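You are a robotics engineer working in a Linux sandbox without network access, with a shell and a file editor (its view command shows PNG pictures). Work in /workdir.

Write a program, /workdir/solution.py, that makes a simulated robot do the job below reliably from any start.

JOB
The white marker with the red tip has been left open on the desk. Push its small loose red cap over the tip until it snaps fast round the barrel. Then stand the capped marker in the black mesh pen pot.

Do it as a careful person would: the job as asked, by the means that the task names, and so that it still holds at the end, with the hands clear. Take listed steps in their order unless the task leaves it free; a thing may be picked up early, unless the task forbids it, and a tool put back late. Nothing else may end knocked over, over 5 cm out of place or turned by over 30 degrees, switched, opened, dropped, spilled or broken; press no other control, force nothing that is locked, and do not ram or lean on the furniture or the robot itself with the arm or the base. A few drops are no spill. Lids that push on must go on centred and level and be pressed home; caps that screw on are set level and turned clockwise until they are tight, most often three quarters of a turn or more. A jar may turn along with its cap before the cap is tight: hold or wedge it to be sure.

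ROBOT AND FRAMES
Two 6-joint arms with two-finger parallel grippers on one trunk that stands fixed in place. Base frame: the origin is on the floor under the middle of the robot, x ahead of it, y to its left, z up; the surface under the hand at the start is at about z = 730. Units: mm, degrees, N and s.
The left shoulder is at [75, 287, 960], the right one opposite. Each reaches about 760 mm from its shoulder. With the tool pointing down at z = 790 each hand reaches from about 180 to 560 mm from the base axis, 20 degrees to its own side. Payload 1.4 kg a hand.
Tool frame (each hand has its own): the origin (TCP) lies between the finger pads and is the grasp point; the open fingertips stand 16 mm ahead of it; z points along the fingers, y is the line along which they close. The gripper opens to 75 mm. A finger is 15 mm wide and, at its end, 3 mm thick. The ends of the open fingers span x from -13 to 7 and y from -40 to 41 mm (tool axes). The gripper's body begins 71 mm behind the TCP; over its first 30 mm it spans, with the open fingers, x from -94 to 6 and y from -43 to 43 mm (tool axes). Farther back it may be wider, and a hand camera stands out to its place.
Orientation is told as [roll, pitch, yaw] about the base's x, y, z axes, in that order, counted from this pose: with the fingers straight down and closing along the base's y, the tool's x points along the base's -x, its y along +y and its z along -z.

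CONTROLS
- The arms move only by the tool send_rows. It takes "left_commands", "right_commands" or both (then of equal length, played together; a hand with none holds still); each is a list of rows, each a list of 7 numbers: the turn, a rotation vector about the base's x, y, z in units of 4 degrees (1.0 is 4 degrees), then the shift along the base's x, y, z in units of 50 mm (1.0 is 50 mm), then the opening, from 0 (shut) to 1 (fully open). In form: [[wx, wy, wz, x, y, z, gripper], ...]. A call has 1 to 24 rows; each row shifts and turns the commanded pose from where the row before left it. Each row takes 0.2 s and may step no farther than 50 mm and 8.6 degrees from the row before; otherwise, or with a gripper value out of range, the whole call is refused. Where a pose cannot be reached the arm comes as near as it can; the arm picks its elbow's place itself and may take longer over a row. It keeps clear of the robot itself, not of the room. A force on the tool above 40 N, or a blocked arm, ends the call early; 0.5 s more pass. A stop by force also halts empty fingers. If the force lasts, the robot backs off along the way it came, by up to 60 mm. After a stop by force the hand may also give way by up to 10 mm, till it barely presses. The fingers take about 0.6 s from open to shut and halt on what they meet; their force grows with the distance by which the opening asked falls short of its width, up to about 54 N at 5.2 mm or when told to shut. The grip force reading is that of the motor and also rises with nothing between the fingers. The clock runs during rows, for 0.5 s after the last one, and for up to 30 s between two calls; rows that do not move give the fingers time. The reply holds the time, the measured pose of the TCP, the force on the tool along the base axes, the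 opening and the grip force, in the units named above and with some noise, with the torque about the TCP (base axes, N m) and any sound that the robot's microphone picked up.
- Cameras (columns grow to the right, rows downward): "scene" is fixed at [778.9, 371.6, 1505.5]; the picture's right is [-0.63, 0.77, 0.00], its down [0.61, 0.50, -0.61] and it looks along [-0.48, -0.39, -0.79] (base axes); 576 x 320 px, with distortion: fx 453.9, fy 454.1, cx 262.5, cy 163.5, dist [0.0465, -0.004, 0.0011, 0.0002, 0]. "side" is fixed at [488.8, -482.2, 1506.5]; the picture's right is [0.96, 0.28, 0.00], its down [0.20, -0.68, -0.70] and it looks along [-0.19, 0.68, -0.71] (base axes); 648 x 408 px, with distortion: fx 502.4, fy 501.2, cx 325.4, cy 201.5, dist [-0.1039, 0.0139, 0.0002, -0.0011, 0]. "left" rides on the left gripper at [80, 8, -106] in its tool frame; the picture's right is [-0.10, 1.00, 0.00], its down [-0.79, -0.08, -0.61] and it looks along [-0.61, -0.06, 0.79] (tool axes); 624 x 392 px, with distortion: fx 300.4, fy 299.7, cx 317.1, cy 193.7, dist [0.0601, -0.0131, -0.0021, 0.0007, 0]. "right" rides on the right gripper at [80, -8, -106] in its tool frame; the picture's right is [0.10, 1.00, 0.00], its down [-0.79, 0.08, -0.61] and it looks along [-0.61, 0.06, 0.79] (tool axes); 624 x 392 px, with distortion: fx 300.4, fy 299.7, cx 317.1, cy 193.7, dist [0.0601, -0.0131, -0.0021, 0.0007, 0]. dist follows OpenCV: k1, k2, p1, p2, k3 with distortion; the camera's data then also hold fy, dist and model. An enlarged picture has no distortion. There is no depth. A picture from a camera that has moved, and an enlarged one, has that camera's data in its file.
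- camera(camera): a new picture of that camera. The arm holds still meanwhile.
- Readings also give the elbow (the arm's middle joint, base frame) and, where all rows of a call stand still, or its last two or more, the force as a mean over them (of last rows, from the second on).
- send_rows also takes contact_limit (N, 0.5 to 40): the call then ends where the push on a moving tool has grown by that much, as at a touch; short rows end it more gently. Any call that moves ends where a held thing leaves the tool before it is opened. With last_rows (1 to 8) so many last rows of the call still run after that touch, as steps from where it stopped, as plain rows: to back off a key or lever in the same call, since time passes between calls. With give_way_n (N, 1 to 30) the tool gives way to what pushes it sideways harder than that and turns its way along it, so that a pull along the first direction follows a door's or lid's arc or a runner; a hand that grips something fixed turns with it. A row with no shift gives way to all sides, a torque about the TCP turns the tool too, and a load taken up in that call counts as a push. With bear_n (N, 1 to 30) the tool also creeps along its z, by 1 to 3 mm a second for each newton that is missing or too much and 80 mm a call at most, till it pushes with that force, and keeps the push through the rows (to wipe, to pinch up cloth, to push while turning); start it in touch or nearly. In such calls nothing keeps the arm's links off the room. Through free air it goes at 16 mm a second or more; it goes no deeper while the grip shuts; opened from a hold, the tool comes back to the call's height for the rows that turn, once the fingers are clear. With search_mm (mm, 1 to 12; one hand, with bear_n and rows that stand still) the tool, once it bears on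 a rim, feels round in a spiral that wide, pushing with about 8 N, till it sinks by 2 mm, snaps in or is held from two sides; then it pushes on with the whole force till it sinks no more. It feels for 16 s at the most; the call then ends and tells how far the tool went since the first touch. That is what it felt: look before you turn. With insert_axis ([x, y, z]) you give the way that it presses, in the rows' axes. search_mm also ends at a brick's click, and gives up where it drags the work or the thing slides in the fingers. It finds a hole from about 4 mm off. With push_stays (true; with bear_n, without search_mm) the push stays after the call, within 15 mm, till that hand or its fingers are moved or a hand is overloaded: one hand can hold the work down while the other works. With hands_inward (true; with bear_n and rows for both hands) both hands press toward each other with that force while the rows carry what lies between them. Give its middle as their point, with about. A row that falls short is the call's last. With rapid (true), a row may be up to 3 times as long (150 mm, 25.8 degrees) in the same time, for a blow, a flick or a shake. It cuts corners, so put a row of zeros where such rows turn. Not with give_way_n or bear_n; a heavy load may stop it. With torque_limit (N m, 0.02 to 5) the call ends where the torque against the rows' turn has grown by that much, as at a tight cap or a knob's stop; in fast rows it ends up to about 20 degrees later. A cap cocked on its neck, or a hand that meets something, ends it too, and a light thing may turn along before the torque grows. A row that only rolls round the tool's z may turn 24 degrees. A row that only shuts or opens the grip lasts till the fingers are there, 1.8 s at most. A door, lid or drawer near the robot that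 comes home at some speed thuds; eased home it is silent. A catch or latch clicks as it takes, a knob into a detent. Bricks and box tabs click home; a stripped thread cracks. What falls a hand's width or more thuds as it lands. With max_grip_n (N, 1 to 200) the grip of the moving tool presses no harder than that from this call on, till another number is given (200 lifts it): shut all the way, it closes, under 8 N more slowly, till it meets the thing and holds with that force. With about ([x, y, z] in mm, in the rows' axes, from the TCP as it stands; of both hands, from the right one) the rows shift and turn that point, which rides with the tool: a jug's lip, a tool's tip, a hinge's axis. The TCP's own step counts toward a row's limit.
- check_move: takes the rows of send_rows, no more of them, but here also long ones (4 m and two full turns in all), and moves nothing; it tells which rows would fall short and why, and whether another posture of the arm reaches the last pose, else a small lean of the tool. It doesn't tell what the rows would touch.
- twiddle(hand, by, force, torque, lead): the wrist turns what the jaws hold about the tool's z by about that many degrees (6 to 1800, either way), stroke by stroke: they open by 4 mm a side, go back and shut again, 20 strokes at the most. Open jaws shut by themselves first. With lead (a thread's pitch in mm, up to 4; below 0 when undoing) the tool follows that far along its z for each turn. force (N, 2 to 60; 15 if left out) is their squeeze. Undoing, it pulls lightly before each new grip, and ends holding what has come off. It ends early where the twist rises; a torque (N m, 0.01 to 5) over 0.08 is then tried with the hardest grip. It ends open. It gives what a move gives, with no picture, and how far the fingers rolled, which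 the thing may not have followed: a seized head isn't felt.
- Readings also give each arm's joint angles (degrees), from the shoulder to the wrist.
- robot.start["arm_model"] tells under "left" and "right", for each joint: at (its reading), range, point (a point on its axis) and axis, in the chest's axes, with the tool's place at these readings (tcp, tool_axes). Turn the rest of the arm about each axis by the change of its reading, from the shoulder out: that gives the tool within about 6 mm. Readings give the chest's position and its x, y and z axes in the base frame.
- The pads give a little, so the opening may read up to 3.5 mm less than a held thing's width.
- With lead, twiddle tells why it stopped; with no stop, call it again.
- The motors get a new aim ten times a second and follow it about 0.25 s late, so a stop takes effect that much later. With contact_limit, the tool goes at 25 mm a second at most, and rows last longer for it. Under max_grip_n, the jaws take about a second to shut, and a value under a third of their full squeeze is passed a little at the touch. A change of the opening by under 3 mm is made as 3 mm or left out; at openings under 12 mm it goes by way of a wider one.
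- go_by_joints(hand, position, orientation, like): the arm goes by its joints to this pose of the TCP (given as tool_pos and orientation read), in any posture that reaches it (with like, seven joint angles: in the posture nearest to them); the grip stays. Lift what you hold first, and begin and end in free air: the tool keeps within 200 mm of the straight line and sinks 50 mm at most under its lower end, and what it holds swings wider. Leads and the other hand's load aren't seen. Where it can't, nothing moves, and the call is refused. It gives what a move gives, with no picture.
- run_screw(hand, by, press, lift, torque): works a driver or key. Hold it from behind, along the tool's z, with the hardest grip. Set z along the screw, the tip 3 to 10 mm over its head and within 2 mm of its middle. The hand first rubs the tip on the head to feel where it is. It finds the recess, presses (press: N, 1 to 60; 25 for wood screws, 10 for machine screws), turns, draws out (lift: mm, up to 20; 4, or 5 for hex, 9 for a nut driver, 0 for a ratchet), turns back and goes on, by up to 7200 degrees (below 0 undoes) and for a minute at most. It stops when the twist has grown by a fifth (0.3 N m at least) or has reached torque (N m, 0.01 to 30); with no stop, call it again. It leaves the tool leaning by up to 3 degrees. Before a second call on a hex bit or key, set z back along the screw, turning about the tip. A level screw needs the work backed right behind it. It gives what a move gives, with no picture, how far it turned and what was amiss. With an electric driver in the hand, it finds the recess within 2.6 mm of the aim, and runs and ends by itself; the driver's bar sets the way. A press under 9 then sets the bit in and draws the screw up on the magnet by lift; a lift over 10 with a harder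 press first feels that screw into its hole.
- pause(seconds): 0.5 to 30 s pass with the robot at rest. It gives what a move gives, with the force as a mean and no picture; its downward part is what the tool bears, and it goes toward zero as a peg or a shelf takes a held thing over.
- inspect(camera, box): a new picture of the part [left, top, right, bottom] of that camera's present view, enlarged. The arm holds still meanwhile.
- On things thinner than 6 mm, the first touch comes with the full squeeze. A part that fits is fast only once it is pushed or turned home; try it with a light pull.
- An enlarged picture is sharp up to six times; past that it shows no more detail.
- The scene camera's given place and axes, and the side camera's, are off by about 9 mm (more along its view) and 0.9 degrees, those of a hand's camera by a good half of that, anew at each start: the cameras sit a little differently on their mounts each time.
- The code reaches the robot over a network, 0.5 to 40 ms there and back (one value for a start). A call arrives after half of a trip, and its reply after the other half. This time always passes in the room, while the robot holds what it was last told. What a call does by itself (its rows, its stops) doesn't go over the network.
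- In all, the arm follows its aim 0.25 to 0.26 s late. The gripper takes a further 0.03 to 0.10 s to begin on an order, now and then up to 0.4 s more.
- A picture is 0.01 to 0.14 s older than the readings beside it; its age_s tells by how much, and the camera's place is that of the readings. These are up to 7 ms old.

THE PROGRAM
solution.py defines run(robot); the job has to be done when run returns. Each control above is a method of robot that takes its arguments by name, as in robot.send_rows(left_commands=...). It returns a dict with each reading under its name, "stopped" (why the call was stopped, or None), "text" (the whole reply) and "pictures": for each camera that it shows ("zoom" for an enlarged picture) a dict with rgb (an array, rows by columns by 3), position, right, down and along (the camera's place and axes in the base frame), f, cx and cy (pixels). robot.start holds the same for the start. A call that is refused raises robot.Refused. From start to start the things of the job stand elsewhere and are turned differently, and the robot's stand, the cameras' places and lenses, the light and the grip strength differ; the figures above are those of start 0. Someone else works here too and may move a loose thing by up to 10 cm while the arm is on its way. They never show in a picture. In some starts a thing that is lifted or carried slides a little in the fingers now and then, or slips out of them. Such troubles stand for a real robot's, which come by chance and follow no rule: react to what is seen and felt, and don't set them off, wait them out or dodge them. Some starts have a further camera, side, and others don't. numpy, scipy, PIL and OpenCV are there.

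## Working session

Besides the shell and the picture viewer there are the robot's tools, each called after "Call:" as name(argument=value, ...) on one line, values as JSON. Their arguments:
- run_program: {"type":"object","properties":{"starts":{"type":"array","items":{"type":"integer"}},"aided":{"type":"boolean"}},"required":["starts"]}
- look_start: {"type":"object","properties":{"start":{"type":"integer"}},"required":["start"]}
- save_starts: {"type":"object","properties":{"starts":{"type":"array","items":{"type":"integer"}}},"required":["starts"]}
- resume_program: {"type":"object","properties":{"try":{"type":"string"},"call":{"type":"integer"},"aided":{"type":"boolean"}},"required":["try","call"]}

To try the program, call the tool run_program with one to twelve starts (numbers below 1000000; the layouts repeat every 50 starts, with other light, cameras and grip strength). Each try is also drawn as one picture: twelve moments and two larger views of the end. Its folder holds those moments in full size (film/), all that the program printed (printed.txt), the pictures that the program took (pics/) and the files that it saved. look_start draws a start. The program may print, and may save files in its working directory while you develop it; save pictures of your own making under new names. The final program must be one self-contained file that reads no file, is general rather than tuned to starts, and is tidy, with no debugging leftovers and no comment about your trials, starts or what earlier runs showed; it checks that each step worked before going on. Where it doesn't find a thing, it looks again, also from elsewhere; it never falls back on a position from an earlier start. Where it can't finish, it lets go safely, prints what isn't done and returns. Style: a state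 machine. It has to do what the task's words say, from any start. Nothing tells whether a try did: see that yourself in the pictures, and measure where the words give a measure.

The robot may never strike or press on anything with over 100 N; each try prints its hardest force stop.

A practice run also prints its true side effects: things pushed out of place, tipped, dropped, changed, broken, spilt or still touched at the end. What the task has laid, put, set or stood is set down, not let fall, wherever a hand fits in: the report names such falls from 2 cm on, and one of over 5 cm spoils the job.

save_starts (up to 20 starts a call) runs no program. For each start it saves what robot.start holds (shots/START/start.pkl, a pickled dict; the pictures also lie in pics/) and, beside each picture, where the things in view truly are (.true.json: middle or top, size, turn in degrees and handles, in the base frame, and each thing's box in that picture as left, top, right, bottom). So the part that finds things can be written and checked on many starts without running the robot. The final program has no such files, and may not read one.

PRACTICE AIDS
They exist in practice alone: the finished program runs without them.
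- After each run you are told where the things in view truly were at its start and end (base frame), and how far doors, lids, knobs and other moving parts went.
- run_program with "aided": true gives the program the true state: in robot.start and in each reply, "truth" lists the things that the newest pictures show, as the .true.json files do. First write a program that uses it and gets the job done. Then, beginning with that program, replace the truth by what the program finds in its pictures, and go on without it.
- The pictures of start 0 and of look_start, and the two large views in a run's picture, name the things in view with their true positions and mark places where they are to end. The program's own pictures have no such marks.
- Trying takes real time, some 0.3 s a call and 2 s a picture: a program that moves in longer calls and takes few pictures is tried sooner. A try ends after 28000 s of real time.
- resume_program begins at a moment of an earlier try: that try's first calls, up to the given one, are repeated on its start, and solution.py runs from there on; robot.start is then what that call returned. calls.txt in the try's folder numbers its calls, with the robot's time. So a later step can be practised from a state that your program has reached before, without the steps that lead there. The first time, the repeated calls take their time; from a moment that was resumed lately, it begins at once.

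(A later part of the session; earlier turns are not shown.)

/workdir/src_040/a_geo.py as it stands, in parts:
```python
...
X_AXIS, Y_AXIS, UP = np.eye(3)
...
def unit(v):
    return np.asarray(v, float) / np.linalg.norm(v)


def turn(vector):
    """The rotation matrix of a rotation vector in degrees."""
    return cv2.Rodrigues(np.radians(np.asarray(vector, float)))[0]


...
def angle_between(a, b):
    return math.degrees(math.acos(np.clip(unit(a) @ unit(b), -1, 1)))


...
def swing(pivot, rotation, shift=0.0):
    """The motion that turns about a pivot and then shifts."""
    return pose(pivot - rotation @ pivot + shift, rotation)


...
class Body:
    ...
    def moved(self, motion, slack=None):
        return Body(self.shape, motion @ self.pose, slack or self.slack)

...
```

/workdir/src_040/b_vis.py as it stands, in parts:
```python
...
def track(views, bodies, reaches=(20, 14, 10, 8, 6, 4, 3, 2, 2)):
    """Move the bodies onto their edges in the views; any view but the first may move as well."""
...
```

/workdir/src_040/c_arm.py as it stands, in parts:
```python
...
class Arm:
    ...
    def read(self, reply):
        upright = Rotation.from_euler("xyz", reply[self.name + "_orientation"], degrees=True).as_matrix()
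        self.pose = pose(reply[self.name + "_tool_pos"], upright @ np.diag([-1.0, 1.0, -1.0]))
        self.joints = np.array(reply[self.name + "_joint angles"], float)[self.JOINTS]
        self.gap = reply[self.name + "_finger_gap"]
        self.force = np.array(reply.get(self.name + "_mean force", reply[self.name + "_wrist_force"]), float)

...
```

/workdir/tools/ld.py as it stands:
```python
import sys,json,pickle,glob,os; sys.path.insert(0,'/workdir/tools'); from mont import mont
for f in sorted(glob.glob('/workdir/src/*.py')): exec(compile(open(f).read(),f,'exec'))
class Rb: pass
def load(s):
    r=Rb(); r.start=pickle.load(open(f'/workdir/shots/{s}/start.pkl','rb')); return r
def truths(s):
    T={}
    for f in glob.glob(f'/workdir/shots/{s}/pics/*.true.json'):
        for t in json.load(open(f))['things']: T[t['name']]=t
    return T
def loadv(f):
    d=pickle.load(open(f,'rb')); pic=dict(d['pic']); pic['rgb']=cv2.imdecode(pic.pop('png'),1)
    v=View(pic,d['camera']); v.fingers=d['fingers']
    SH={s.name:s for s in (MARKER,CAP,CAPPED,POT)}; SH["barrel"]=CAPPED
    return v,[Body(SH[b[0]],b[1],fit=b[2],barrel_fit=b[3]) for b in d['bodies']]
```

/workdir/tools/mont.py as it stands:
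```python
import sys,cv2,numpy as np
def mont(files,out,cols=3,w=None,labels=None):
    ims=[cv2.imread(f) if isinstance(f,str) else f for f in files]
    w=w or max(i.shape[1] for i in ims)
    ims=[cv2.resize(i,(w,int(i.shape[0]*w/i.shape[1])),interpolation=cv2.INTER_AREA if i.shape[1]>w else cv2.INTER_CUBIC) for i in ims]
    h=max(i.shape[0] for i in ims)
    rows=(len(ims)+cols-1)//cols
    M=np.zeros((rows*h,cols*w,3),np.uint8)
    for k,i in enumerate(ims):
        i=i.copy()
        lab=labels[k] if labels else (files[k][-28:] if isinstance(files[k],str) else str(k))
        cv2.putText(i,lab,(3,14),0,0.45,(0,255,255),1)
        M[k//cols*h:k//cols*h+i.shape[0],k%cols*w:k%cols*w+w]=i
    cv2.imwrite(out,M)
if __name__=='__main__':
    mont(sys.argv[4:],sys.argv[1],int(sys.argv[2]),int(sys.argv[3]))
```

Call:
run_program(starts=[153,154,155,156,157,158,159,160,161,162,163,164])

```text
start 153: the program ran to its end; ended at 184 s after 155 calls; force stops 0; side effects: none; picture: runs/041_start153/film.png
truly, at the start (base frame, mm): marker middle [416.0, -21.0, 739.0], turned -90.0 degrees; pen pot middle [553.0, 8.0, 779.0], turned 108.0 degrees; marker cap middle [500.0, -182.0, 750.0], turned -90.0 degrees; ink pad lid middle [410.0, 240.0, 742.0], turned to -0.0 degrees (shut 0.0, open 170.0); ink pad middle [414.0, 240.0, 735.0], turned -90.0 degrees; headphones middle [450.0, -420.0, 767.0], turned -70.0 degrees; dial middle [600.0, -120.0, 778.0], turned to 0.0 degrees (shut 0.0, open 355.0); kitchen timer middle [600.0, -120.0, 747.0], turned -90.0 degrees
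truly, at the end (base frame, mm): marker middle [560.0, 9.0, 797.0], turned 53.0 degrees; pen pot middle [553.0, 8.0, 779.0], turned 108.0 degrees; marker cap middle [560.0, 7.0, 849.0], turned -74.0 degrees; dial middle [600.0, -120.0, 778.0], turned to 0.0 degrees (shut 0.0, open 355.0); kitchen timer middle [600.0, -120.0, 747.0], turned -90.0 degrees; pencil middle [630.0, -300.0, 734.0], turned -80.0 degrees; headphones middle [450.0, -420.0, 767.0], turned -70.0 degrees; eraser middle [610.0, -380.0, 736.0], turned -65.0 degrees; ink pad lid middle [410.0, 240.0, 742.0], turned to -0.0 degrees (shut 0.0, open 170.0); ink pad middle [414.0, 240.0, 735.0], turned -90.0 degrees; hole punch lever middle [830.0, -241.0, 788.0], turned to -0.0 degrees (shut 0.0, open 16.0); stapler arm middle [811.0, -60.0, 771.0], turned to -0.0 degrees (shut 0.0, open 9.0); calculator middle [720.0, -450.0, 740.0], turned -98.0 degrees; stapler middle [810.0, -60.0, 746.0], turned -10.0 degrees
truly, parts that move: ink pad lid turns from 0 (shut) to 170 (open) degrees: -0 at the start, -0 to -0 on the way, -0 at the end; dial turns from 0 (shut) to 355 (open) degrees: 0 at the start, 0 to 0 on the way, 0 at the end; hole punch lever turns from 0 (shut) to 16 (open) degrees: -0 at the start, -0 to -0 on the way, -0 at the end; stapler arm turns from 0 (shut) to 9 (open) degrees: -0 at the start, -0 to -0 on the way, -0 at the end
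Done: the capped marker stands in the pot.

start 154: the program ran to its end; ended at 188 s after 162 calls; force stops 0; side effects: none; picture: runs/041_start154/film.png
truly, at the start (base frame, mm): marker middle [366.0, 29.0, 739.0], turned -90.0 degrees; pen pot middle [621.0, 153.0, 779.0], turned 91.0 degrees; marker cap middle [450.0, -132.0, 750.0], turned -90.0 degrees; ink pad lid middle [360.0, 290.0, 742.0], turned to -0.0 degrees (shut 0.0, open 170.0); ink pad middle [364.0, 290.0, 735.0], turned -90.0 degrees; dial middle [550.0, -70.0, 778.0], turned to 0.0 degrees (shut 0.0, open 355.0); kitchen timer middle [550.0, -70.0, 747.0], turned -90.0 degrees; headphones middle [400.0, -370.0, 767.0], turned -70.0 degrees
truly, at the end (base frame, mm): marker middle [625.0, 157.0, 797.0], turned -49.0 degrees; pen pot middle [621.0, 153.0, 779.0], turned 91.0 degrees; marker cap middle [624.0, 155.0, 849.0], turned -102.0 degrees; dial middle [550.0, -70.0, 778.0], turned to 0.0 degrees (shut 0.0, open 355.0); pencil middle [580.0, -250.0, 734.0], turned -80.0 degrees; eraser middle [560.0, -330.0, 736.0], turned -65.0 degrees; headphones middle [400.0, -370.0, 767.0], turned -70.0 degrees; kitchen timer middle [550.0, -70.0, 747.0], turned -90.0 degrees; ink pad lid middle [360.0, 290.0, 742.0], turned to -0.0 degrees (shut 0.0, open 170.0); ink pad middle [364.0, 290.0, 735.0], turned -90.0 degrees; calculator middle [670.0, -400.0, 740.0], turned -98.0 degrees; hole punch lever middle [780.0, -191.0, 788.0], turned to -0.0 degrees (shut 0.0, open 16.0); stapler arm middle [761.0, -10.0, 771.0], turned to -0.0 degrees (shut 0.0, open 9.0); rubber stamp middle [750.0, 230.0, 769.0], turned 0.0 degrees; hole punch middle [790.0, -190.0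, 749.0], turned -85.0 degrees; loan card middle [500.0, -550.0, 730.0], turned -90.0 degrees
truly, parts that move: ink pad lid turns from 0 (shut) to 170 (open) degrees: -0 at the start, -0 to -0 on the way, -0 at the end; dial turns from 0 (shut) to 355 (open) degrees: 0 at the start, 0 to 0 on the way, 0 at the end; hole punch lever turns from 0 (shut) to 16 (open) degrees: -0 at the start, -0 to -0 on the way, -0 at the end; stapler arm turns from 0 (shut) to 9 (open) degrees: -0 at the start, -0 to -0 on the way, -0 at the end
Done: the capped marker stands in the pot.

start 155: the program ran to its end; ended at 178 s after 157 calls; force stops 0; side effects: none; picture: runs/041_start155/film.png
truly, at the start (base frame, mm): marker middle [366.0, 29.0, 739.0], turned -90.0 degrees; pen pot middle [499.0, 55.0, 779.0], turned -72.0 degrees; marker cap middle [450.0, -132.0, 750.0], turned -90.0 degrees; ink pad lid middle [360.0, 290.0, 742.0], turned to -0.0 degrees (shut 0.0, open 170.0); ink pad middle [364.0, 290.0, 735.0], turned -90.0 degrees; dial middle [550.0, -70.0, 778.0], turned to 0.0 degrees (shut 0.0, open 355.0); headphones middle [400.0, -370.0, 767.0], turned -70.0 degrees; kitchen timer middle [550.0, -70.0, 747.0], turned -90.0 degrees
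truly, at the end (base frame, mm): marker middle [507.0, 50.0, 797.0], turned 71.0 degrees; pen pot middle [499.0, 55.0, 779.0], turned -72.0 degrees; marker cap middle [508.0, 49.0, 849.0], turned -62.0 degrees; dial middle [550.0, -70.0, 778.0], turned to 0.0 degrees (shut 0.0, open 355.0); kitchen timer middle [550.0, -70.0, 747.0], turned -90.0 degrees; headphones middle [400.0, -370.0, 767.0], turned -70.0 degrees; ink pad lid middle [360.0, 290.0, 742.0], turned to -0.0 degrees (shut 0.0, open 170.0); ink pad middle [364.0, 290.0, 735.0], turned -90.0 degrees; pencil middle [580.0, -250.0, 734.0], turned -80.0 degrees; eraser middle [560.0, -330.0, 736.0], turned -65.0 degrees
truly, parts that move: ink pad lid turns from 0 (shut) to 170 (open) degrees: -0 at the start, -0 to -0 on the way, -0 at the end; dial turns from 0 (shut) to 355 (open) degrees: 0 at the start, 0 to 0 on the way, 0 at the end; hole punch lever turns from 0 (shut) to 16 (open) degrees: -0 at the start, -0 to -0 on the way, -0 at the end; stapler arm turns from 0 (shut) to 9 (open) degrees: -0 at the start, -0 to -0 on the way, -0 at the end
Done: the capped marker stands in the pot.

start 156: the program ran to its end; ended at 273 s after 253 calls; force stops 0; side effects: none; picture: runs/041_start156/film.png
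truly, at the start (base frame, mm): marker middle [366.0, -21.0, 739.0], turned -90.0 degrees; pen pot middle [626.0, 30.0, 779.0], turned 176.0 degrees; marker cap middle [450.0, -182.0, 750.0], turned -90.0 degrees; ink pad lid middle [360.0, 240.0, 742.0], turned to -0.0 degrees (shut 0.0, open 170.0); ink pad middle [364.0, 240.0, 735.0], turned -90.0 degrees; dial middle [550.0, -120.0, 778.0], turned to 0.0 degrees (shut 0.0, open 355.0); headphones middle [400.0, -420.0, 767.0], turned -70.0 degrees; kitchen timer middle [550.0, -120.0, 747.0], turned -90.0 degrees; pencil middle [580.0, -300.0, 734.0], turned -80.0 degrees; eraser middle [560.0, -380.0, 736.0], turned -65.0 degrees
truly, at the end (base frame, mm): marker middle [629.0, 27.0, 797.0], turned -117.0 degrees; pen pot middle [626.0, 30.0, 779.0], turned 176.0 degrees; dial middle [550.0, -120.0, 778.0], turned to 0.0 degrees (shut 0.0, open 355.0); kitchen timer middle [550.0, -120.0, 747.0], turned -90.0 degrees; marker cap middle [629.0, 26.0, 849.0], turned -73.0 degrees; pencil middle [580.0, -300.0, 734.0], turned -80.0 degrees; eraser middle [560.0, -380.0, 736.0], turned -65.0 degrees; stapler arm middle [761.0, -60.0, 771.0], turned to -0.0 degrees (shut 0.0, open 9.0); hole punch lever middle [780.0, -241.0, 788.0], turned to -0.0 degrees (shut 0.0, open 16.0); ink pad lid middle [360.0, 240.0, 742.0], turned to -0.0 degrees (shut 0.0, open 170.0); ink pad middle [364.0, 240.0, 735.0], turned -90.0 degrees; stapler middle [760.0, -60.0, 746.0], turned -10.0 degrees; headphones middle [400.0, -420.0, 767.0], turned -70.0 degrees; hole punch middle [790.0, -240.0, 749.0], turned -85.0 degrees; calculator middle [670.0, -450.0, 740.0], turned -98.0 degrees; rubber stamp middle [750.0, 180.0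, 769.0], turned 0.0 degrees
truly, parts that move: ink pad lid turns from 0 (shut) to 170 (open) degrees: -0 at the start, -0 to -0 on the way, -0 at the end; dial turns from 0 (shut) to 355 (open) degrees: 0 at the start, 0 to 0 on the way, 0 at the end; hole punch lever turns from 0 (shut) to 16 (open) degrees: -0 at the start, -0 to -0 on the way, -0 at the end; stapler arm turns from 0 (shut) to 9 (open) degrees: -0 at the start, -0 to -0 on the way, -0 at the end
Done: the capped marker stands in the pot.

start 157: the program ran to its end; ended at 171 s after 137 calls; force stops 0; side effects: none; picture: runs/041_start157/film.png
truly, at the start (base frame, mm): marker middle [366.0, -21.0, 739.0], turned -90.0 degrees; pen pot middle [614.0, 88.0, 779.0], turned 69.0 degrees; marker cap middle [450.0, -182.0, 750.0], turned -90.0 degrees; ink pad lid middle [360.0, 240.0, 742.0], turned to -0.0 degrees (shut 0.0, open 170.0); ink pad middle [364.0, 240.0, 735.0], turned -90.0 degrees; dial middle [550.0, -120.0, 778.0], turned to 0.0 degrees (shut 0.0, open 355.0); headphones middle [400.0, -420.0, 767.0], turned -70.0 degrees; kitchen timer middle [550.0, -120.0, 747.0], turned -90.0 degrees; pencil middle [580.0, -300.0, 734.0], turned -80.0 degrees; eraser middle [560.0, -380.0, 736.0], turned -65.0 degrees
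truly, at the end (base frame, mm): marker middle [621.0, 87.0, 797.0], turned -25.0 degrees; pen pot middle [614.0, 88.0, 779.0], turned 69.0 degrees; dial middle [550.0, -120.0, 778.0], turned to 0.0 degrees (shut 0.0, open 355.0); kitchen timer middle [550.0, -120.0, 747.0], turned -90.0 degrees; marker cap middle [622.0, 87.0, 849.0], turned 23.0 degrees; pencil middle [580.0, -300.0, 734.0], turned -80.0 degrees; ink pad lid middle [360.0, 240.0, 742.0], turned to -0.0 degrees (shut 0.0, open 170.0); ink pad middle [364.0, 240.0, 735.0], turned -90.0 degrees; stapler arm middle [761.0, -60.0, 771.0], turned to -0.0 degrees (shut 0.0, open 9.0); hole punch lever middle [780.0, -241.0, 788.0], turned to -0.0 degrees (shut 0.0, open 16.0); eraser middle [560.0, -380.0, 736.0], turned -65.0 degrees; stapler middle [760.0, -60.0, 746.0], turned -10.0 degrees; hole punch middle [790.0, -240.0, 749.0], turned -85.0 degrees; headphones middle [400.0, -420.0, 767.0], turned -70.0 degrees; calculator middle [670.0, -450.0, 740.0], turned -98.0 degrees; rubber stamp middle [750.0, 180.0, 769.0], turned 0.0 degrees
truly, parts that move: ink pad lid turns from 0 (shut) to 170 (open) degrees: -0 at the start, -0 to -0 on the way, -0 at the end; dial turns from 0 (shut) to 355 (open) degrees: 0 at the start, 0 to 0 on the way, 0 at the end; hole punch lever turns from 0 (shut) to 16 (open) degrees: -0 at the start, -0 to -0 on the way, -0 at the end; stapler arm turns from 0 (shut) to 9 (open) degrees: -0 at the start, -0 to -0 on the way, -0 at the end; top desk drawer slides from 0 (shut) to 525 (open) mm: 0 at the start, 0 to 0 on the way, 0 at the end
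Done: the capped marker stands in the pot.

start 158: the program ran to its end; ended at 183 s after 161 calls; force stops 0; side effects: none; picture: runs/041_start158/film.png
truly, at the start (base frame, mm): marker middle [417.0, 29.0, 739.0], turned -90.0 degrees; pen pot middle [649.0, 217.0, 779.0], turned 71.0 degrees; ink pad lid middle [410.0, 290.0, 742.0], turned to -0.0 degrees (shut 0.0, open 170.0); ink pad middle [414.0, 290.0, 735.0], turned -90.0 degrees; marker cap middle [500.0, -132.0, 750.0], turned -90.0 degrees; dial middle [600.0, -70.0, 778.0], turned to 0.0 degrees (shut 0.0, open 355.0); kitchen timer middle [600.0, -70.0, 747.0], turned -90.0 degrees; headphones middle [450.0, -370.0, 767.0], turned -70.0 degrees; desk bell middle [390.0, 510.0, 761.0], turned -90.0 degrees
truly, at the end (base frame, mm): marker middle [652.0, 217.0, 797.0], turned 76.0 degrees; pen pot middle [649.0, 217.0, 779.0], turned 71.0 degrees; marker cap middle [653.0, 216.0, 849.0], turned -54.0 degrees; dial middle [600.0, -70.0, 778.0], turned to 0.0 degrees (shut 0.0, open 355.0); pencil middle [630.0, -250.0, 734.0], turned -80.0 degrees; kitchen timer middle [600.0, -70.0, 747.0], turned -90.0 degrees; ink pad lid middle [410.0, 290.0, 742.0], turned to -0.0 degrees (shut 0.0, open 170.0); ink pad middle [414.0, 290.0, 735.0], turned -90.0 degrees; eraser middle [610.0, -330.0, 736.0], turned -65.0 degrees; headphones middle [450.0, -370.0, 767.0], turned -70.0 degrees; hole punch lever middle [830.0, -191.0, 788.0], turned to -0.0 degrees (shut 0.0, open 16.0); rubber stamp middle [800.0, 230.0, 769.0], turned 0.0 degrees; calculator middle [720.0, -400.0, 740.0], turned -98.0 degrees; stapler arm middle [811.0, -10.0, 771.0], turned to -0.0 degrees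 (shut 0.0, open 9.0); hole punch middle [840.0, -190.0, 749.0], turned -85.0 degrees; stapler middle [810.0, -10.0, 746.0], turned -10.0 degrees
truly, parts that move: ink pad lid turns from 0 (shut) to 170 (open) degrees: -0 at the start, -0 to -0 on the way, -0 at the end; dial turns from 0 (shut) to 355 (open) degrees: 0 at the start, 0 to 0 on the way, 0 at the end; hole punch lever turns from 0 (shut) to 16 (open) degrees: -0 at the start, -0 to -0 on the way, -0 at the end; stapler arm turns from 0 (shut) to 9 (open) degrees: -0 at the start, -0 to -0 on the way, -0 at the end
Done: the capped marker stands in the pot.

start 159: the program ran to its end; ended at 211 s after 181 calls; force stops 0; side effects: none; picture: runs/041_start159/film.png
truly, at the start (base frame, mm): marker middle [317.0, 79.0, 739.0], turned -90.0 degrees; pen pot middle [645.0, 193.0, 779.0], turned -110.0 degrees; marker cap middle [400.0, -82.0, 750.0], turned -90.0 degrees; ink pad lid middle [310.0, 340.0, 742.0], turned to -0.0 degrees (shut 0.0, open 170.0); dial middle [500.0, -20.0, 778.0], turned to 0.0 degrees (shut 0.0, open 355.0); ink pad middle [314.0, 340.0, 735.0], turned -90.0 degrees; kitchen timer middle [500.0, -20.0, 747.0], turned -90.0 degrees; headphones middle [350.0, -320.0, 767.0], turned -70.0 degrees; pencil middle [530.0, -200.0, 734.0], turned -80.0 degrees; eraser middle [510.0, -280.0, 736.0], turned -65.0 degrees
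truly, at the end (base frame, mm): marker middle [651.0, 190.0, 797.0], turned 18.0 degrees; pen pot middle [645.0, 193.0, 779.0], turned -110.0 degrees; marker cap middle [653.0, 191.0, 849.0], turned 37.0 degrees; dial middle [500.0, -20.0, 778.0], turned to 0.0 degrees (shut 0.0, open 355.0); kitchen timer middle [500.0, -20.0, 747.0], turned -90.0 degrees; stapler arm middle [711.0, 40.0, 771.0], turned to -0.0 degrees (shut 0.0, open 9.0); headphones middle [350.0, -320.0, 767.0], turned -70.0 degrees; pencil middle [530.0, -200.0, 734.0], turned -80.0 degrees; rubber stamp middle [700.0, 280.0, 769.0], turned 0.0 degrees; ink pad lid middle [310.0, 340.0, 742.0], turned to -0.0 degrees (shut 0.0, open 170.0); stapler middle [710.0, 40.0, 746.0], turned -10.0 degrees; ink pad middle [314.0, 340.0, 735.0], turned -90.0 degrees; eraser middle [510.0, -280.0, 736.0], turned -65.0 degrees; hole punch lever middle [730.0, -141.0, 788.0], turned to -0.0 degrees (shut 0.0, open 16.0); calculator middle [620.0, -350.0, 740.0], turned -98.0 degrees; hole punch middle [740.0, -140.0, 749.0], turned -85.0 degrees
truly, parts that move: ink pad lid turns from 0 (shut) to 170 (open) degrees: -0 at the start, -0 to -0 on the way, -0 at the end; dial turns from 0 (shut) to 355 (open) degrees: 0 at the start, 0 to 0 on the way, 0 at the end; hole punch lever turns from 0 (shut) to 16 (open) degrees: -0 at the start, -0 to -0 on the way, -0 at the end; stapler arm turns from 0 (shut) to 9 (open) degrees: -0 at the start, -0 to -0 on the way, -0 at the end
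Done: the capped marker stands in the pot.

start 160: the program ran to its end; ended at 202 s after 178 calls; force stops 0; side effects: none; picture: runs/041_start160/film.png
truly, at the start (base frame, mm): marker middle [366.0, -21.0, 739.0], turned -90.0 degrees; pen pot middle [458.0, 180.0, 779.0], turned -88.0 degrees; ink pad lid middle [360.0, 240.0, 742.0], turned to -0.0 degrees (shut 0.0, open 170.0); ink pad middle [364.0, 240.0, 735.0], turned -90.0 degrees; marker cap middle [450.0, -182.0, 750.0], turned -90.0 degrees; dial middle [550.0, -120.0, 778.0], turned to 0.0 degrees (shut 0.0, open 355.0); kitchen timer middle [550.0, -120.0, 747.0], turned -90.0 degrees; headphones middle [400.0, -420.0, 767.0], turned -70.0 degrees
truly, at the end (base frame, mm): marker middle [469.0, 179.0, 797.0], turned 74.0 degrees; pen pot middle [458.0, 180.0, 779.0], turned -88.0 degrees; marker cap middle [470.0, 178.0, 849.0], turned -61.0 degrees; dial middle [550.0, -120.0, 778.0], turned to 0.0 degrees (shut 0.0, open 355.0); kitchen timer middle [550.0, -120.0, 747.0], turned -90.0 degrees; ink pad lid middle [360.0, 240.0, 742.0], turned to -0.0 degrees (shut 0.0, open 170.0); ink pad middle [364.0, 240.0, 735.0], turned -90.0 degrees; pencil middle [580.0, -300.0, 734.0], turned -80.0 degrees; stapler arm middle [761.0, -60.0, 771.0], turned to -0.0 degrees (shut 0.0, open 9.0); eraser middle [560.0, -380.0, 736.0], turned -65.0 degrees; headphones middle [400.0, -420.0, 767.0], turned -70.0 degrees; desk bell middle [340.0, 460.0, 761.0], turned -90.0 degrees; stapler middle [760.0, -60.0, 746.0], turned -10.0 degrees; hole punch lever middle [780.0, -241.0, 788.0], turned to -0.0 degrees (shut 0.0, open 16.0)
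truly, parts that move: ink pad lid turns from 0 (shut) to 170 (open) degrees: -0 at the start, -0 to -0 on the way, -0 at the end; dial turns from 0 (shut) to 355 (open) degrees: 0 at the start, 0 to 0 on the way, 0 at the end; hole punch lever turns from 0 (shut) to 16 (open) degrees: -0 at the start, -0 to -0 on the way, -0 at the end; stapler arm turns from 0 (shut) to 9 (open) degrees: -0 at the start, -0 to -0 on the way, -0 at the end
Done: the capped marker stands in the pot.

start 161: the program ran to its end; ended at 216 s after 182 calls; force stops 0; side effects: none; picture: runs/041_start161/film.png
truly, at the start (base frame, mm): marker middle [417.0, 29.0, 739.0], turned -90.0 degrees; pen pot middle [645.0, 58.0, 779.0], turned 46.0 degrees; desk bell middle [390.0, 510.0, 761.0], turned -90.0 degrees; marker cap middle [500.0, -132.0, 750.0], turned -90.0 degrees; ink pad lid middle [410.0, 290.0, 742.0], turned to -0.0 degrees (shut 0.0, open 170.0); ink pad middle [414.0, 290.0, 735.0], turned -90.0 degrees; headphones middle [450.0, -370.0, 767.0], turned -70.0 degrees; dial middle [600.0, -70.0, 778.0], turned to 0.0 degrees (shut 0.0, open 355.0); kitchen timer middle [600.0, -70.0, 747.0], turned -90.0 degrees; pencil middle [630.0, -250.0, 734.0], turned -80.0 degrees
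truly, at the end (base frame, mm): marker middle [653.0, 58.0, 797.0], turned 98.0 degrees; pen pot middle [645.0, 58.0, 779.0], turned 46.0 degrees; dial middle [600.0, -70.0, 778.0], turned to 0.0 degrees (shut 0.0, open 355.0); kitchen timer middle [600.0, -70.0, 747.0], turned -90.0 degrees; marker cap middle [653.0, 56.0, 849.0], turned -65.0 degrees; headphones middle [450.0, -370.0, 767.0], turned -70.0 degrees; pencil middle [630.0, -250.0, 734.0], turned -80.0 degrees; eraser middle [610.0, -330.0, 736.0], turned -65.0 degrees; ink pad lid middle [410.0, 290.0, 742.0], turned to -0.0 degrees (shut 0.0, open 170.0); ink pad middle [414.0, 290.0, 735.0], turned -90.0 degrees; hole punch lever middle [830.0, -191.0, 788.0], turned to -0.0 degrees (shut 0.0, open 16.0); stapler arm middle [811.0, -10.0, 771.0], turned to -0.0 degrees (shut 0.0, open 9.0); calculator middle [720.0, -400.0, 740.0], turned -98.0 degrees
truly, parts that move: ink pad lid turns from 0 (shut) to 170 (open) degrees: -0 at the start, -0 to -0 on the way, -0 at the end; dial turns from 0 (shut) to 355 (open) degrees: 0 at the start, 0 to 0 on the way, 0 at the end; hole punch lever turns from 0 (shut) to 16 (open) degrees: -0 at the start, -0 to -0 on the way, -0 at the end; stapler arm turns from 0 (shut) to 9 (open) degrees: -0 at the start, -0 to -0 on the way, -0 at the end
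Done: the capped marker stands in the pot.

start 162: the program ran to its end; ended at 164 s after 127 calls; force stops 0; side effects: none; picture: runs/041_start162/film.png
truly, at the start (base frame, mm): marker middle [317.0, 29.0, 739.0], turned -90.0 degrees; pen pot middle [459.0, 156.0, 779.0], turned -8.0 degrees; marker cap middle [400.0, -132.0, 750.0], turned -90.0 degrees; ink pad lid middle [310.0, 290.0, 742.0], turned to -0.0 degrees (shut 0.0, open 170.0); dial middle [500.0, -70.0, 778.0], turned to 0.0 degrees (shut 0.0, open 355.0); ink pad middle [314.0, 290.0, 735.0], turned -90.0 degrees; kitchen timer middle [500.0, -70.0, 747.0], turned -90.0 degrees; headphones middle [350.0, -370.0, 767.0], turned -70.0 degrees; pencil middle [530.0, -250.0, 734.0], turned -80.0 degrees
truly, at the end (base frame, mm): marker middle [467.0, 150.0, 797.0], turned 25.0 degrees; pen pot middle [459.0, 156.0, 779.0], turned -8.0 degrees; marker cap middle [466.0, 149.0, 849.0], turned -112.0 degrees; dial middle [500.0, -70.0, 778.0], turned to 0.0 degrees (shut 0.0, open 355.0); ink pad lid middle [310.0, 290.0, 742.0], turned to -0.0 degrees (shut 0.0, open 170.0); ink pad middle [314.0, 290.0, 735.0], turned -90.0 degrees; kitchen timer middle [500.0, -70.0, 747.0], turned -90.0 degrees; pencil middle [530.0, -250.0, 734.0], turned -80.0 degrees; headphones middle [350.0, -370.0, 767.0], turned -70.0 degrees; eraser middle [510.0, -330.0, 736.0], turned -65.0 degrees; hole punch lever middle [730.0, -191.0, 788.0], turned to -0.0 degrees (shut 0.0, open 16.0); calculator middle [620.0, -400.0, 740.0], turned -98.0 degrees; stapler arm middle [711.0, -10.0, 771.0], turned to -0.0 degrees (shut 0.0, open 9.0); hole punch middle [740.0, -190.0, 749.0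], turned -85.0 degrees
truly, parts that move: ink pad lid turns from 0 (shut) to 170 (open) degrees: -0 at the start, -0 to -0 on the way, -0 at the end; dial turns from 0 (shut) to 355 (open) degrees: 0 at the start, 0 to 0 on the way, 0 at the end; hole punch lever turns from 0 (shut) to 16 (open) degrees: -0 at the start, -0 to -0 on the way, -0 at the end; stapler arm turns from 0 (shut) to 9 (open) degrees: -0 at the start, -0 to -0 on the way, -0 at the end
Done: the capped marker stands in the pot.

start 163: the program ran to its end; ended at 207 s after 169 calls; force stops 0; side effects: none; picture: runs/041_start163/film.png
truly, at the start (base frame, mm): marker middle [316.0, -21.0, 739.0], turned -90.0 degrees; pen pot middle [640.0, 47.0, 779.0], turned 34.0 degrees; marker cap middle [400.0, -182.0, 750.0], turned -90.0 degrees; dial middle [500.0, -120.0, 778.0], turned to 0.0 degrees (shut 0.0, open 355.0); ink pad lid middle [310.0, 240.0, 742.0], turned to -0.0 degrees (shut 0.0, open 170.0); ink pad middle [314.0, 240.0, 735.0], turned -90.0 degrees; kitchen timer middle [500.0, -120.0, 747.0], turned -90.0 degrees; headphones middle [350.0, -420.0, 767.0], turned -70.0 degrees; pencil middle [530.0, -300.0, 734.0], turned -80.0 degrees; eraser middle [510.0, -380.0, 736.0], turned -65.0 degrees
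truly, at the end (base frame, mm): marker middle [642.0, 44.0, 797.0], turned -5.0 degrees; pen pot middle [640.0, 47.0, 779.0], turned 33.0 degrees; dial middle [500.0, -120.0, 778.0], turned to 0.0 degrees (shut 0.0, open 355.0); kitchen timer middle [500.0, -120.0, 747.0], turned -90.0 degrees; marker cap middle [643.0, 44.0, 849.0], turned 18.0 degrees; pencil middle [530.0, -300.0, 734.0], turned -80.0 degrees; stapler arm middle [711.0, -60.0, 771.0], turned to -0.0 degrees (shut 0.0, open 9.0); hole punch lever middle [730.0, -241.0, 788.0], turned to -0.0 degrees (shut 0.0, open 16.0); stapler middle [710.0, -60.0, 746.0], turned -10.0 degrees; hole punch middle [740.0, -240.0, 749.0], turned -85.0 degrees; eraser middle [510.0, -380.0, 736.0], turned -65.0 degrees; ink pad lid middle [310.0, 240.0, 742.0], turned to -0.0 degrees (shut 0.0, open 170.0); ink pad middle [314.0, 240.0, 735.0], turned -90.0 degrees; rubber stamp middle [700.0, 180.0, 769.0], turned 0.0 degrees; calculator middle [620.0, -450.0, 740.0], turned -98.0 degrees; headphones middle [350.0, -420.0, 767.0], turned -70.0 degrees
truly, parts that move: dial turns from 0 (shut) to 355 (open) degrees: 0 at the start, 0 to 0 on the way, 0 at the end; ink pad lid turns from 0 (shut) to 170 (open) degrees: -0 at the start, -0 to -0 on the way, -0 at the end; hole punch lever turns from 0 (shut) to 16 (open) degrees: -0 at the start, -0 to -0 on the way, -0 at the end; stapler arm turns from 0 (shut) to 9 (open) degrees: -0 at the start, -0 to -0 on the way, -0 at the end
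Done: the capped marker stands in the pot.

start 164: the program ran to its end; ended at 203 s after 183 calls; force stops 0; side effects: none; picture: runs/041_start164/film.png
truly, at the start (base frame, mm): marker middle [366.0, -21.0, 739.0], turned -90.0 degrees; pen pot middle [465.0, 176.0, 779.0], turned 29.0 degrees; marker cap middle [450.0, -182.0, 750.0], turned -90.0 degrees; ink pad lid middle [360.0, 240.0, 742.0], turned to -0.0 degrees (shut 0.0, open 170.0); ink pad middle [364.0, 240.0, 735.0], turned -90.0 degrees; dial middle [550.0, -120.0, 778.0], turned to 0.0 degrees (shut 0.0, open 355.0); kitchen timer middle [550.0, -120.0, 747.0], turned -90.0 degrees; headphones middle [400.0, -420.0, 767.0], turned -70.0 degrees; pencil middle [580.0, -300.0, 734.0], turned -80.0 degrees; desk bell middle [340.0, 460.0, 761.0], turned -90.0 degrees; eraser middle [560.0, -380.0, 736.0], turned -65.0 degrees
truly, at the end (base frame, mm): marker middle [472.0, 174.0, 797.0], turned 80.0 degrees; pen pot middle [465.0, 176.0, 779.0], turned 29.0 degrees; marker cap middle [472.0, 173.0, 849.0], turned -60.0 degrees; dial middle [550.0, -120.0, 778.0], turned to 0.0 degrees (shut 0.0, open 355.0); ink pad lid middle [360.0, 240.0, 742.0], turned to -0.0 degrees (shut 0.0, open 170.0); kitchen timer middle [550.0, -120.0, 747.0], turned -90.0 degrees; ink pad middle [364.0, 240.0, 735.0], turned -90.0 degrees; pencil middle [580.0, -300.0, 734.0], turned -80.0 degrees; stapler arm middle [761.0, -60.0, 771.0], turned to -0.0 degrees (shut 0.0, open 9.0); desk bell middle [340.0, 460.0, 761.0], turned -90.0 degrees; eraser middle [560.0, -380.0, 736.0], turned -65.0 degrees; headphones middle [400.0, -420.0, 767.0], turned -70.0 degrees; stapler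 middle [760.0, -60.0, 746.0], turned -10.0 degrees; hole punch lever middle [780.0, -241.0, 788.0], turned to -0.0 degrees (shut 0.0, open 16.0)
truly, parts that move: ink pad lid turns from 0 (shut) to 170 (open) degrees: -0 at the start, -0 to -0 on the way, -0 at the end; dial turns from 0 (shut) to 355 (open) degrees: 0 at the start, 0 to 0 on the way, 0 at the end; hole punch lever turns from 0 (shut) to 16 (open) degrees: -0 at the start, -0 to -0 on the way, -0 at the end; stapler arm turns from 0 (shut) to 9 (open) degrees: -0 at the start, -0 to -0 on the way, -0 at the end
Done: the capped marker stands in the pot.
```

```bash
cd /workdir && python3 tools/rep.py 12 | cut -c1-220
```

```text
041_start153 | Done | sight [0.92, 0.94] joint [0.85, 0.87] snap 10.0 pot 0.9 0.9 0.85 0.33 0.84 0.81  over ri0.98/3 si0.98/3 | left 0.94 [  7.   0. 118.] 4
     turn_round SHORT 24 [ -6.   6. -22.] [ 40.7  49.7  64.3  62.5  80.3 -62.7]
041_start154 | Done | sight [0.0, 0.92] joint [0.83, 0.88, 0.89] snap 13.0 pot 0.85 0.9 0.73 0.87 0.8 0.8  over ri0.76/5 sc0.99/6 si0.83/-8 | left 0.97 [  9.   5. 115.] 5
     take_marker SETBACK the marker is no longer where it was seen
041_start155 | Done | sight [0.0, 0.75] joint [0.84, 0.89, 0.88] snap 10.0 pot 0.84 0.83 0.85 0.55 0.84 0.82  over ri0.98/14 si0.52/13 ri0.96/1 si0.77/0 | left 0.93 [ 14.  -5. 115.] 10
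     take_marker SETBACK the marker is no longer where it was seen
041_start156 | Done | sight [0.76, 0.85] joint [0.82, 0.92, 0.93] snap 10.0 pot 0.9 0.9 0.89 0.55 0.87 0.82  over ri1.0/21 sc0.88/-8 si0.68/-12 ri1.0/-1 sc0.91/-2 si0.79/7 | left 0.95 [ 10.  -3. 115.] 10
     line_up STOP stopped in row 15 (left hand): the held thing left the tool; the commanded pose is now the measured one
     line_up TEXT ['heard: thud']
     line_up SETBACK the marker slipped out of the fingers
     take_capped TEXT ["right hand out of reach, approached as far as the arm can: row 15 (row 15: the arm would meet the robot's body; short by 5.0 mm and 0.0 degrees)"]
     take_capped STOP stopped in row 7 (left hand): the held thing left the tool; the commanded pose is now the measured one
     take_capped SETBACK the capped marker slipped out of the fingers
     take_capped STOP stopped in row 10 (left hand): the held thing left the tool; the commanded pose is now the measured one
     take_capped SETBACK the capped marker slipped out of the fingers
041_start157 | Done | sight [0.89, 0.9] joint [0.94, 0.98] snap 10.0 pot 0.9 0.81 0.88 0.79 0.34 0.84  over ri1.0/4 sc0.99/6 | left 0.98 [ 11.  -1. 117.] 5
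041_start158 | Done | sight [0.85, 0.87] joint [0.83, 0.93, 0.93] snap 13.0 pot 0.88 0.89 0.83 0.77 0.68 0.81  over ri0.99/0 sc0.89/7 si0.72/-6 | left 0.94 [ 10.   2. 115.] 4
041_start159 | Done | sight [0.0, 0.57] joint [0.96, 0.96] snap 10.0 pot 0.87 0.91 0.86 0.88 0.8 0.8  over ri0.91/9 sc0.82/10 si0.87/-3 ri0.86/0 sc0.79/0 si0.84/-2 | left 0.93 [ 11.  -1. 116.] 3
     take_marker SETBACK the marker is no longer where it was seen
     line_up SETBACK the tip was not seen in front of the cap
041_start160 | Done | sight [0.74, 0.83] joint [0.92, 0.9] snap 10.0 pot 0.69 0.39 0.42 0.44 0.38 0.83 0.72 0.8 0.69 0.89 0.9 0.71 0.74 0.79  over ri0.99/-5 sc0.77/9 si0.7/21 ri0.98/-2 sc0.82/0 si0.78/2 | left 0.96 [ 18.
     carry_to_pot SETBACK the pot is no longer where it was seen
041_start161 | Done | sight [0.0, 0.84] joint [0.94, 0.94] snap 13.0 pot 0.84 0.87 0.87 0.78 0.82 0.87 0.85 0.83 0.81 0.79  over ri0.73/2 sc0.9/9 si0.96/-3 ri0.71/0 sc0.91/14 si0.96/-4 ri0.79/-2 sc0.83/1 si0.98/0 | left 
     take_marker SETBACK the marker is no longer where it was seen
     carry_to_pot MISSES [10.1, 8.8] [ 21.7  35.9  84.9 -11.4  88.3   0.2] [-4.4  0.5 -0.4]
     carry_to_pot SETBACK something holds the left hand up
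     lower SHORT 26 [ -5.   2. -25.] [ 21.3  33.3 113.9 -35.5  88.   -0.1]
041_start162 | Done | sight [0.86, 0.92] joint [0.91, 0.83, 0.83] snap 13.0 pot 0.74 0.92 0.86 0.54 0.73 0.77  over ri0.79/-2 si0.82/4 | left 0.9 [ 13.  -6. 116.] 1
041_start163 | Done | sight [0.44, 0.81] joint [0.93, 0.95, 0.98, 0.85] snap 13.0 pot 0.91 0.83 0.88 0.79 0.91 0.85  over ri0.81/11 sc0.79/0 si0.64/-11 ri0.76/2 sc0.92/0 si0.75/0 | left 0.88 [  8.  -3. 116.] 5
     take_marker held marker 1.0 0.08 moved [ 0.9  0.2 -5.1] 10.8 in tool [16.3  0.1  7.5] [ 0.98 -0.   -0.19]
     line_up SETBACK the tip was not seen in front of the cap
041_start164 | Done | sight [0.87, 0.9] joint [0.86, 0.94] snap 10.0 pot 0.9 0.42 0.46 0.42 0.44 0.84 0.79 0.8 0.84 0.92 0.88 0.75 0.8 0.82  over ri0.94/8 sc0.99/5 si0.7/-10 ri0.96/-1 sc0.9/0 si0.74/1 | left 0.95 [ 13.  
     carry_to_pot SETBACK the pot is no longer where it was seen
```

```bash
cd /workdir && ls runs/041_start160/*_pot.jpg runs/041_start164/*_pot.jpg | head -30; grep -E "^pot|SETBACK|== carry" runs/041_start160/log.txt runs/041_start164/log.txt | cut -c1-160; python3 tools/mont.py viz/m.png 3 420 $(ls runs/041_start160/*_pot.jpg | sed -n 2,7p) $(ls runs/041_start164/*_pot.jpg | sed -n 2,7p)
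```

```text
runs/041_start160/v003_pot.jpg
runs/041_start160/v027_pot.jpg
runs/041_start160/v028_pot.jpg
runs/041_start160/v029_pot.jpg
runs/041_start160/v030_pot.jpg
runs/041_start160/v031_pot.jpg
runs/041_start160/v032_pot.jpg
runs/041_start160/v033_pot.jpg
runs/041_start160/v034_pot.jpg
runs/041_start160/v036_pot.jpg
runs/041_start160/v037_pot.jpg
runs/041_start160/v038_pot.jpg
runs/041_start160/v039_pot.jpg
runs/041_start160/v048_pot.jpg
runs/041_start164/v003_pot.jpg
runs/041_start164/v029_pot.jpg
runs/041_start164/v030_pot.jpg
runs/041_start164/v031_pot.jpg
runs/041_start164/v032_pot.jpg
runs/041_start164/v033_pot.jpg
runs/041_start164/v034_pot.jpg
runs/041_start164/v035_pot.jpg
runs/041_start164/v036_pot.jpg
runs/041_start164/v038_pot.jpg
runs/041_start164/v039_pot.jpg
runs/041_start164/v040_pot.jpg
runs/041_start164/v041_pot.jpg
runs/041_start164/v050_pot.jpg
runs/041_start160/log.txt:pot scene 0.93 [460. 142. 730.] 0.69 [458. 152. 721.] [-0.01  0.01  1.  ]
runs/041_start160/log.txt:== carry_to_pot 129.3
runs/041_start160/log.txt:pot right 0.44 [510. 255. 712.] 0.39 [447. 212. 743.] [-0.07 -0.17  0.98]
runs/041_start160/log.txt:pot right 0.4 [470. 225. 730.] 0.42 [446. 210. 744.] [-0.07 -0.16  0.98]
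runs/041_start160/log.txt:pot right 0.4 [402. 158. 766.] 0.44 [447. 210. 743.] [-0.07 -0.16  0.98]
runs/041_start160/log.txt:pot right 0.35 [438. 190. 748.] 0.38 [446. 209. 744.] [-0.06 -0.16  0.98]
runs/041_start160/log.txt:pot left 0.69 [460. 165. 748.] 0.83 [474. 173. 745.] [-0.06 -0.06  1.  ]
runs/041_start160/log.txt:pot scene 0.94 [460. 145. 730.] 0.72 [458. 152. 721.] [-0.01  0.01  1.  ]
runs/041_start160/log.txt:pot side 0.81 [440. 168. 730.] 0.8 [450. 171. 740.] [ 0.02 -0.    1.  ]
runs/041_start160/log.txt:SETBACK the pot is no longer where it was seen
runs/041_start160/log.txt:pot scene 0.94 [460. 142. 730.] 0.69 [458. 152. 721.] [-0.01  0.01  1.  ]
runs/041_start160/log.txt:== carry_to_pot 155.7
runs/041_start160/log.txt:pot right 0.77 [458. 155. 766.] 0.89 [466. 195. 751.] [-0.02 -0.08  1.  ]
runs/041_start160/log.txt:pot left 0.9 [455. 170. 748.] 0.9 [472. 175. 738.] [-0.05 -0.05  1.  ]
runs/041_start160/log.txt:pot scene 0.93 [460. 145. 730.] 0.71 [458. 153. 721.] [-0.01  0.01  1.  ]
runs/041_start160/log.txt:pot side 0.77 [440. 168. 730.] 0.74 [452. 172. 744.] [0.05 0.   1.  ]
runs/041_start160/log.txt:pot left 0.86 [458. 170. 748.] 0.79 [473. 175. 739.] [-0.05 -0.05  1.  ]
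runs/041_start164/log.txt:pot right 0.94 [472. 182. 730.] 0.9 [470. 177. 737.] [-0.01 -0.03  1.  ]
runs/041_start164/log.txt:== carry_to_pot 134.2
runs/041_start164/log.txt:pot right 0.63 [500. 212. 712.] 0.42 [469. 191. 731.] [-0.1  -0.12  0.99]
runs/041_start164/log.txt:pot right 0.59 [465. 182. 730.] 0.46 [469. 191. 731.] [-0.1  -0.12  0.99]
runs/041_start164/log.txt:pot right 0.56 [538. 240. 694.] 0.42 [469. 191. 731.] [-0.1  -0.12  0.99]
runs/041_start164/log.txt:pot right 0.47 [432. 155. 748.] 0.44 [469. 189. 731.] [-0.11 -0.1   0.99]
runs/041_start164/log.txt:pot left 0.97 [472. 162. 712.] 0.84 [454. 159. 723.] [0.01 0.06 1.  ]
runs/041_start164/log.txt:pot scene 0.76 [460. 185. 730.] 0.79 [466. 187. 738.] [ 0.01 -0.01  1.  ]
runs/041_start164/log.txt:pot side 0.8 [470. 178. 730.] 0.8 [468. 181. 735.] [-0.01  0.    1.  ]
runs/041_start164/log.txt:SETBACK the pot is no longer where it was seen
runs/041_start164/log.txt:pot left 0.95 [472. 162. 712.] 0.84 [454. 159. 723.] [0.01 0.05 1.  ]
runs/041_start164/log.txt:== carry_to_pot 159.9
runs/041_start164/log.txt:pot right 1.0 [472. 190. 730.] 0.92 [469. 181. 737.] [-0.   -0.04  1.  ]
runs/041_start164/log.txt:pot left 0.98 [450. 168. 730.] 0.88 [457. 163. 726.] [0.01 0.05 1.  ]
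runs/041_start164/log.txt:pot scene 0.76 [458. 185. 730.] 0.75 [462. 187. 731.] [-0.03  0.    1.  ]
runs/041_start164/log.txt:pot side 0.8 [470. 178. 730.] 0.8 [468. 181. 735.] [-0.01  0.    1.  ]
runs/041_start164/log.txt:pot left 0.86 [452. 165. 730.] 0.82 [457. 161. 726.] [0.   0.05 1.  ]
```

View /workdir/viz/m.png

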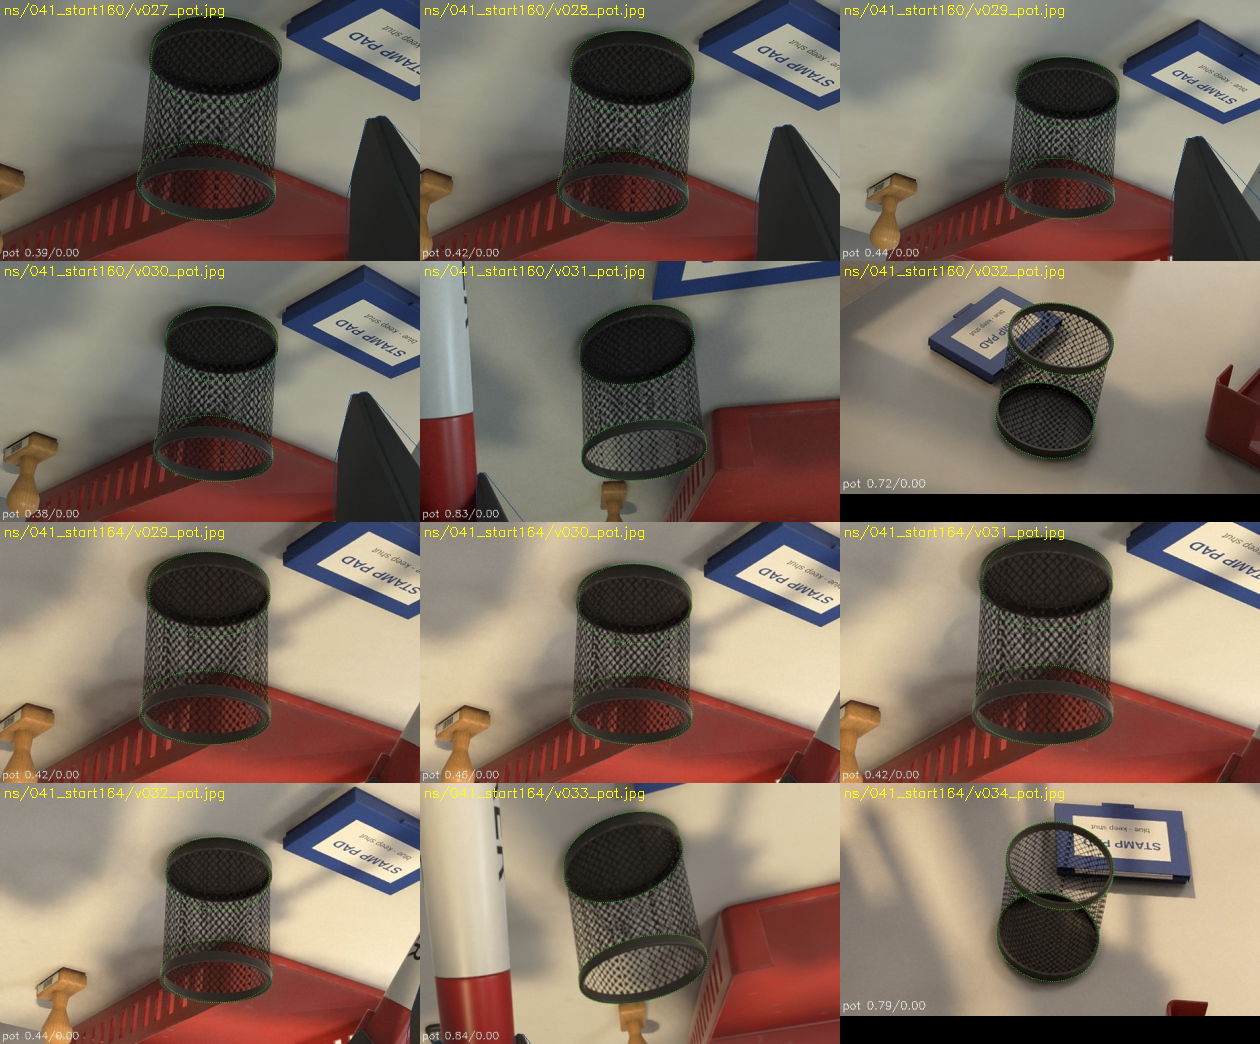

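```bash
cd /workdir && cat > tools/t43.py <<'E'
exec(open('/workdir/tools/ld.py').read())
import multiprocessing as mp
note=lambda *a:None
def job(f):
    v,bs=loadv(f); pot=bs[0]; pot.slack=(25.,3.)
    if pot.fit>0.7: return None
    side=unit(np.cross(UP,pot.middle-v.eye)); c=[pot]
    for tilt in (-12,-6,6,12):
        b=pot.moved(swing(pot.middle,turn(side*tilt)))
        track([v],[b],(12,8,6,4,3,2,2)); c.append(b)
    up=pot.moved(swing(pot.middle,turn(np.degrees(np.cross(pot.axis,UP)))))
    track([v],[up],(12,8,6,4,3,2,2)); c.append(up)
    b=max(c,key=lambda b:b.fit)
    return f[14:],[round(x.fit,2) for x in c],round(angle_between(pot.axis,UP)),round(angle_between(b.axis,UP)),(b.middle-pot.middle).round()
if __name__=='__main__':
    fs=sorted(glob.glob('/workdir/runs/03[5-9]*/v*_pot.pkl')+glob.glob('/workdir/runs/04*/v*_pot.pkl'))
    with mp.Pool(2) as p: R=[r for r in p.map(job,fs,4) if r]
    print(len(fs),len(R))
    for r in R:
        if max(r[1])>r[1][0]+0.05: print(*r)
    print(sorted(max(r[1]) for r in R if max(r[1])<=r[1][0]+0.05))
E
time python3 tools/t43.py
```

```text
399 38
035_start100/v041_pot.pkl [0.46, 0.42, 0.51, 0.9, 0.89, 0.91] 6 2 [-1. -1.  2.]
035_start100/v042_pot.pkl [0.45, 0.39, 0.5, 0.92, 0.91, 0.92] 6 2 [-1. -2.  2.]
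035_start100/v043_pot.pkl [0.66, 0.43, 0.49, 0.91, 0.4, 0.91] 4 2 [-0. -1.  1.]
035_start101/v003_pot.pkl [0.53, 0.71, 0.71, 0.43, 0.27, 0.71] 6 3 [-9. -0.  8.]
035_start101/v004_pot.pkl [0.54, 0.7, 0.72, 0.46, 0.3, 0.71] 6 2 [-8. -0.  7.]
035_start101/v005_pot.pkl [0.59, 0.59, 0.79, 0.55, 0.4, 0.79] 4 1 [ 4. -1.  6.]
035_start98/v033_pot.pkl [0.54, 0.43, 0.4, 0.81, 0.37, 0.82] 3 3 [-0. -1.  1.]
036_start110/v030_pot.pkl [0.47, 0.39, 0.35, 0.76, 0.76, 0.76] 8 5 [-2. -1.  2.]
036_start110/v031_pot.pkl [0.48, 0.32, 0.36, 0.77, 0.7, 0.76] 8 5 [-2. -1.  2.]
038_start128/v038_pot.pkl [0.29, 0.32, 0.32, 0.29, 0.34, 0.35] 8 3 [-1. -8.  4.]
039_start141/v032_pot.pkl [0.65, 0.59, 0.78, 0.58, 0.3, 0.77] 2 1 [ 4. -1.  4.]
040_start148/v045_pot.pkl [0.58, 0.42, 0.43, 0.77, 0.41, 0.78] 3 3 [-1. -1.  1.]
040_start151/v045_pot.pkl [0.35, 0.27, 0.32, 0.44, 0.49, 0.45] 10 2 [ 2. 11. -8.]
041_start155/v037_pot.pkl [0.55, 0.56, 0.64, 0.57, 0.44, 0.55] 2 1 [25. -6. 27.]
041_start156/v050_pot.pkl [0.55, 0.48, 0.61, 0.52, 0.35, 0.53] 3 1 [22. -3. 25.]
041_start160/v027_pot.pkl [0.39, 0.33, 0.35, 0.76, 0.78, 0.79] 11 5 [-5. -4.  4.]
041_start160/v028_pot.pkl [0.42, 0.32, 0.36, 0.78, 0.79, 0.77] 10 5 [-3. -2.  3.]
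041_start160/v029_pot.pkl [0.44, 0.38, 0.42, 0.75, 0.76, 0.75] 10 5 [-4. -2.  3.]
041_start160/v030_pot.pkl [0.38, 0.32, 0.41, 0.76, 0.8, 0.74] 10 5 [-3. -2.  2.]
041_start164/v029_pot.pkl [0.42, 0.34, 0.31, 0.79, 0.8, 0.79] 9 2 [-5. -5.  4.]
041_start164/v030_pot.pkl [0.46, 0.35, 0.35, 0.78, 0.8, 0.78] 9 2 [-5. -4.  4.]
041_start164/v031_pot.pkl [0.42, 0.34, 0.36, 0.82, 0.83, 0.81] 9 2 [-5. -5.  5.]
041_start164/v032_pot.pkl [0.44, 0.37, 0.37, 0.79, 0.81, 0.8] 8 2 [-5. -3.  4.]
[0.33, 0.37, 0.54, 0.54, 0.59, 0.6, 0.62, 0.63, 0.63, 0.68, 0.68, 0.69, 0.7, 0.7, 0.72]
real	0m10.571s
user	0m18.064s
sys	0m1.390s
```

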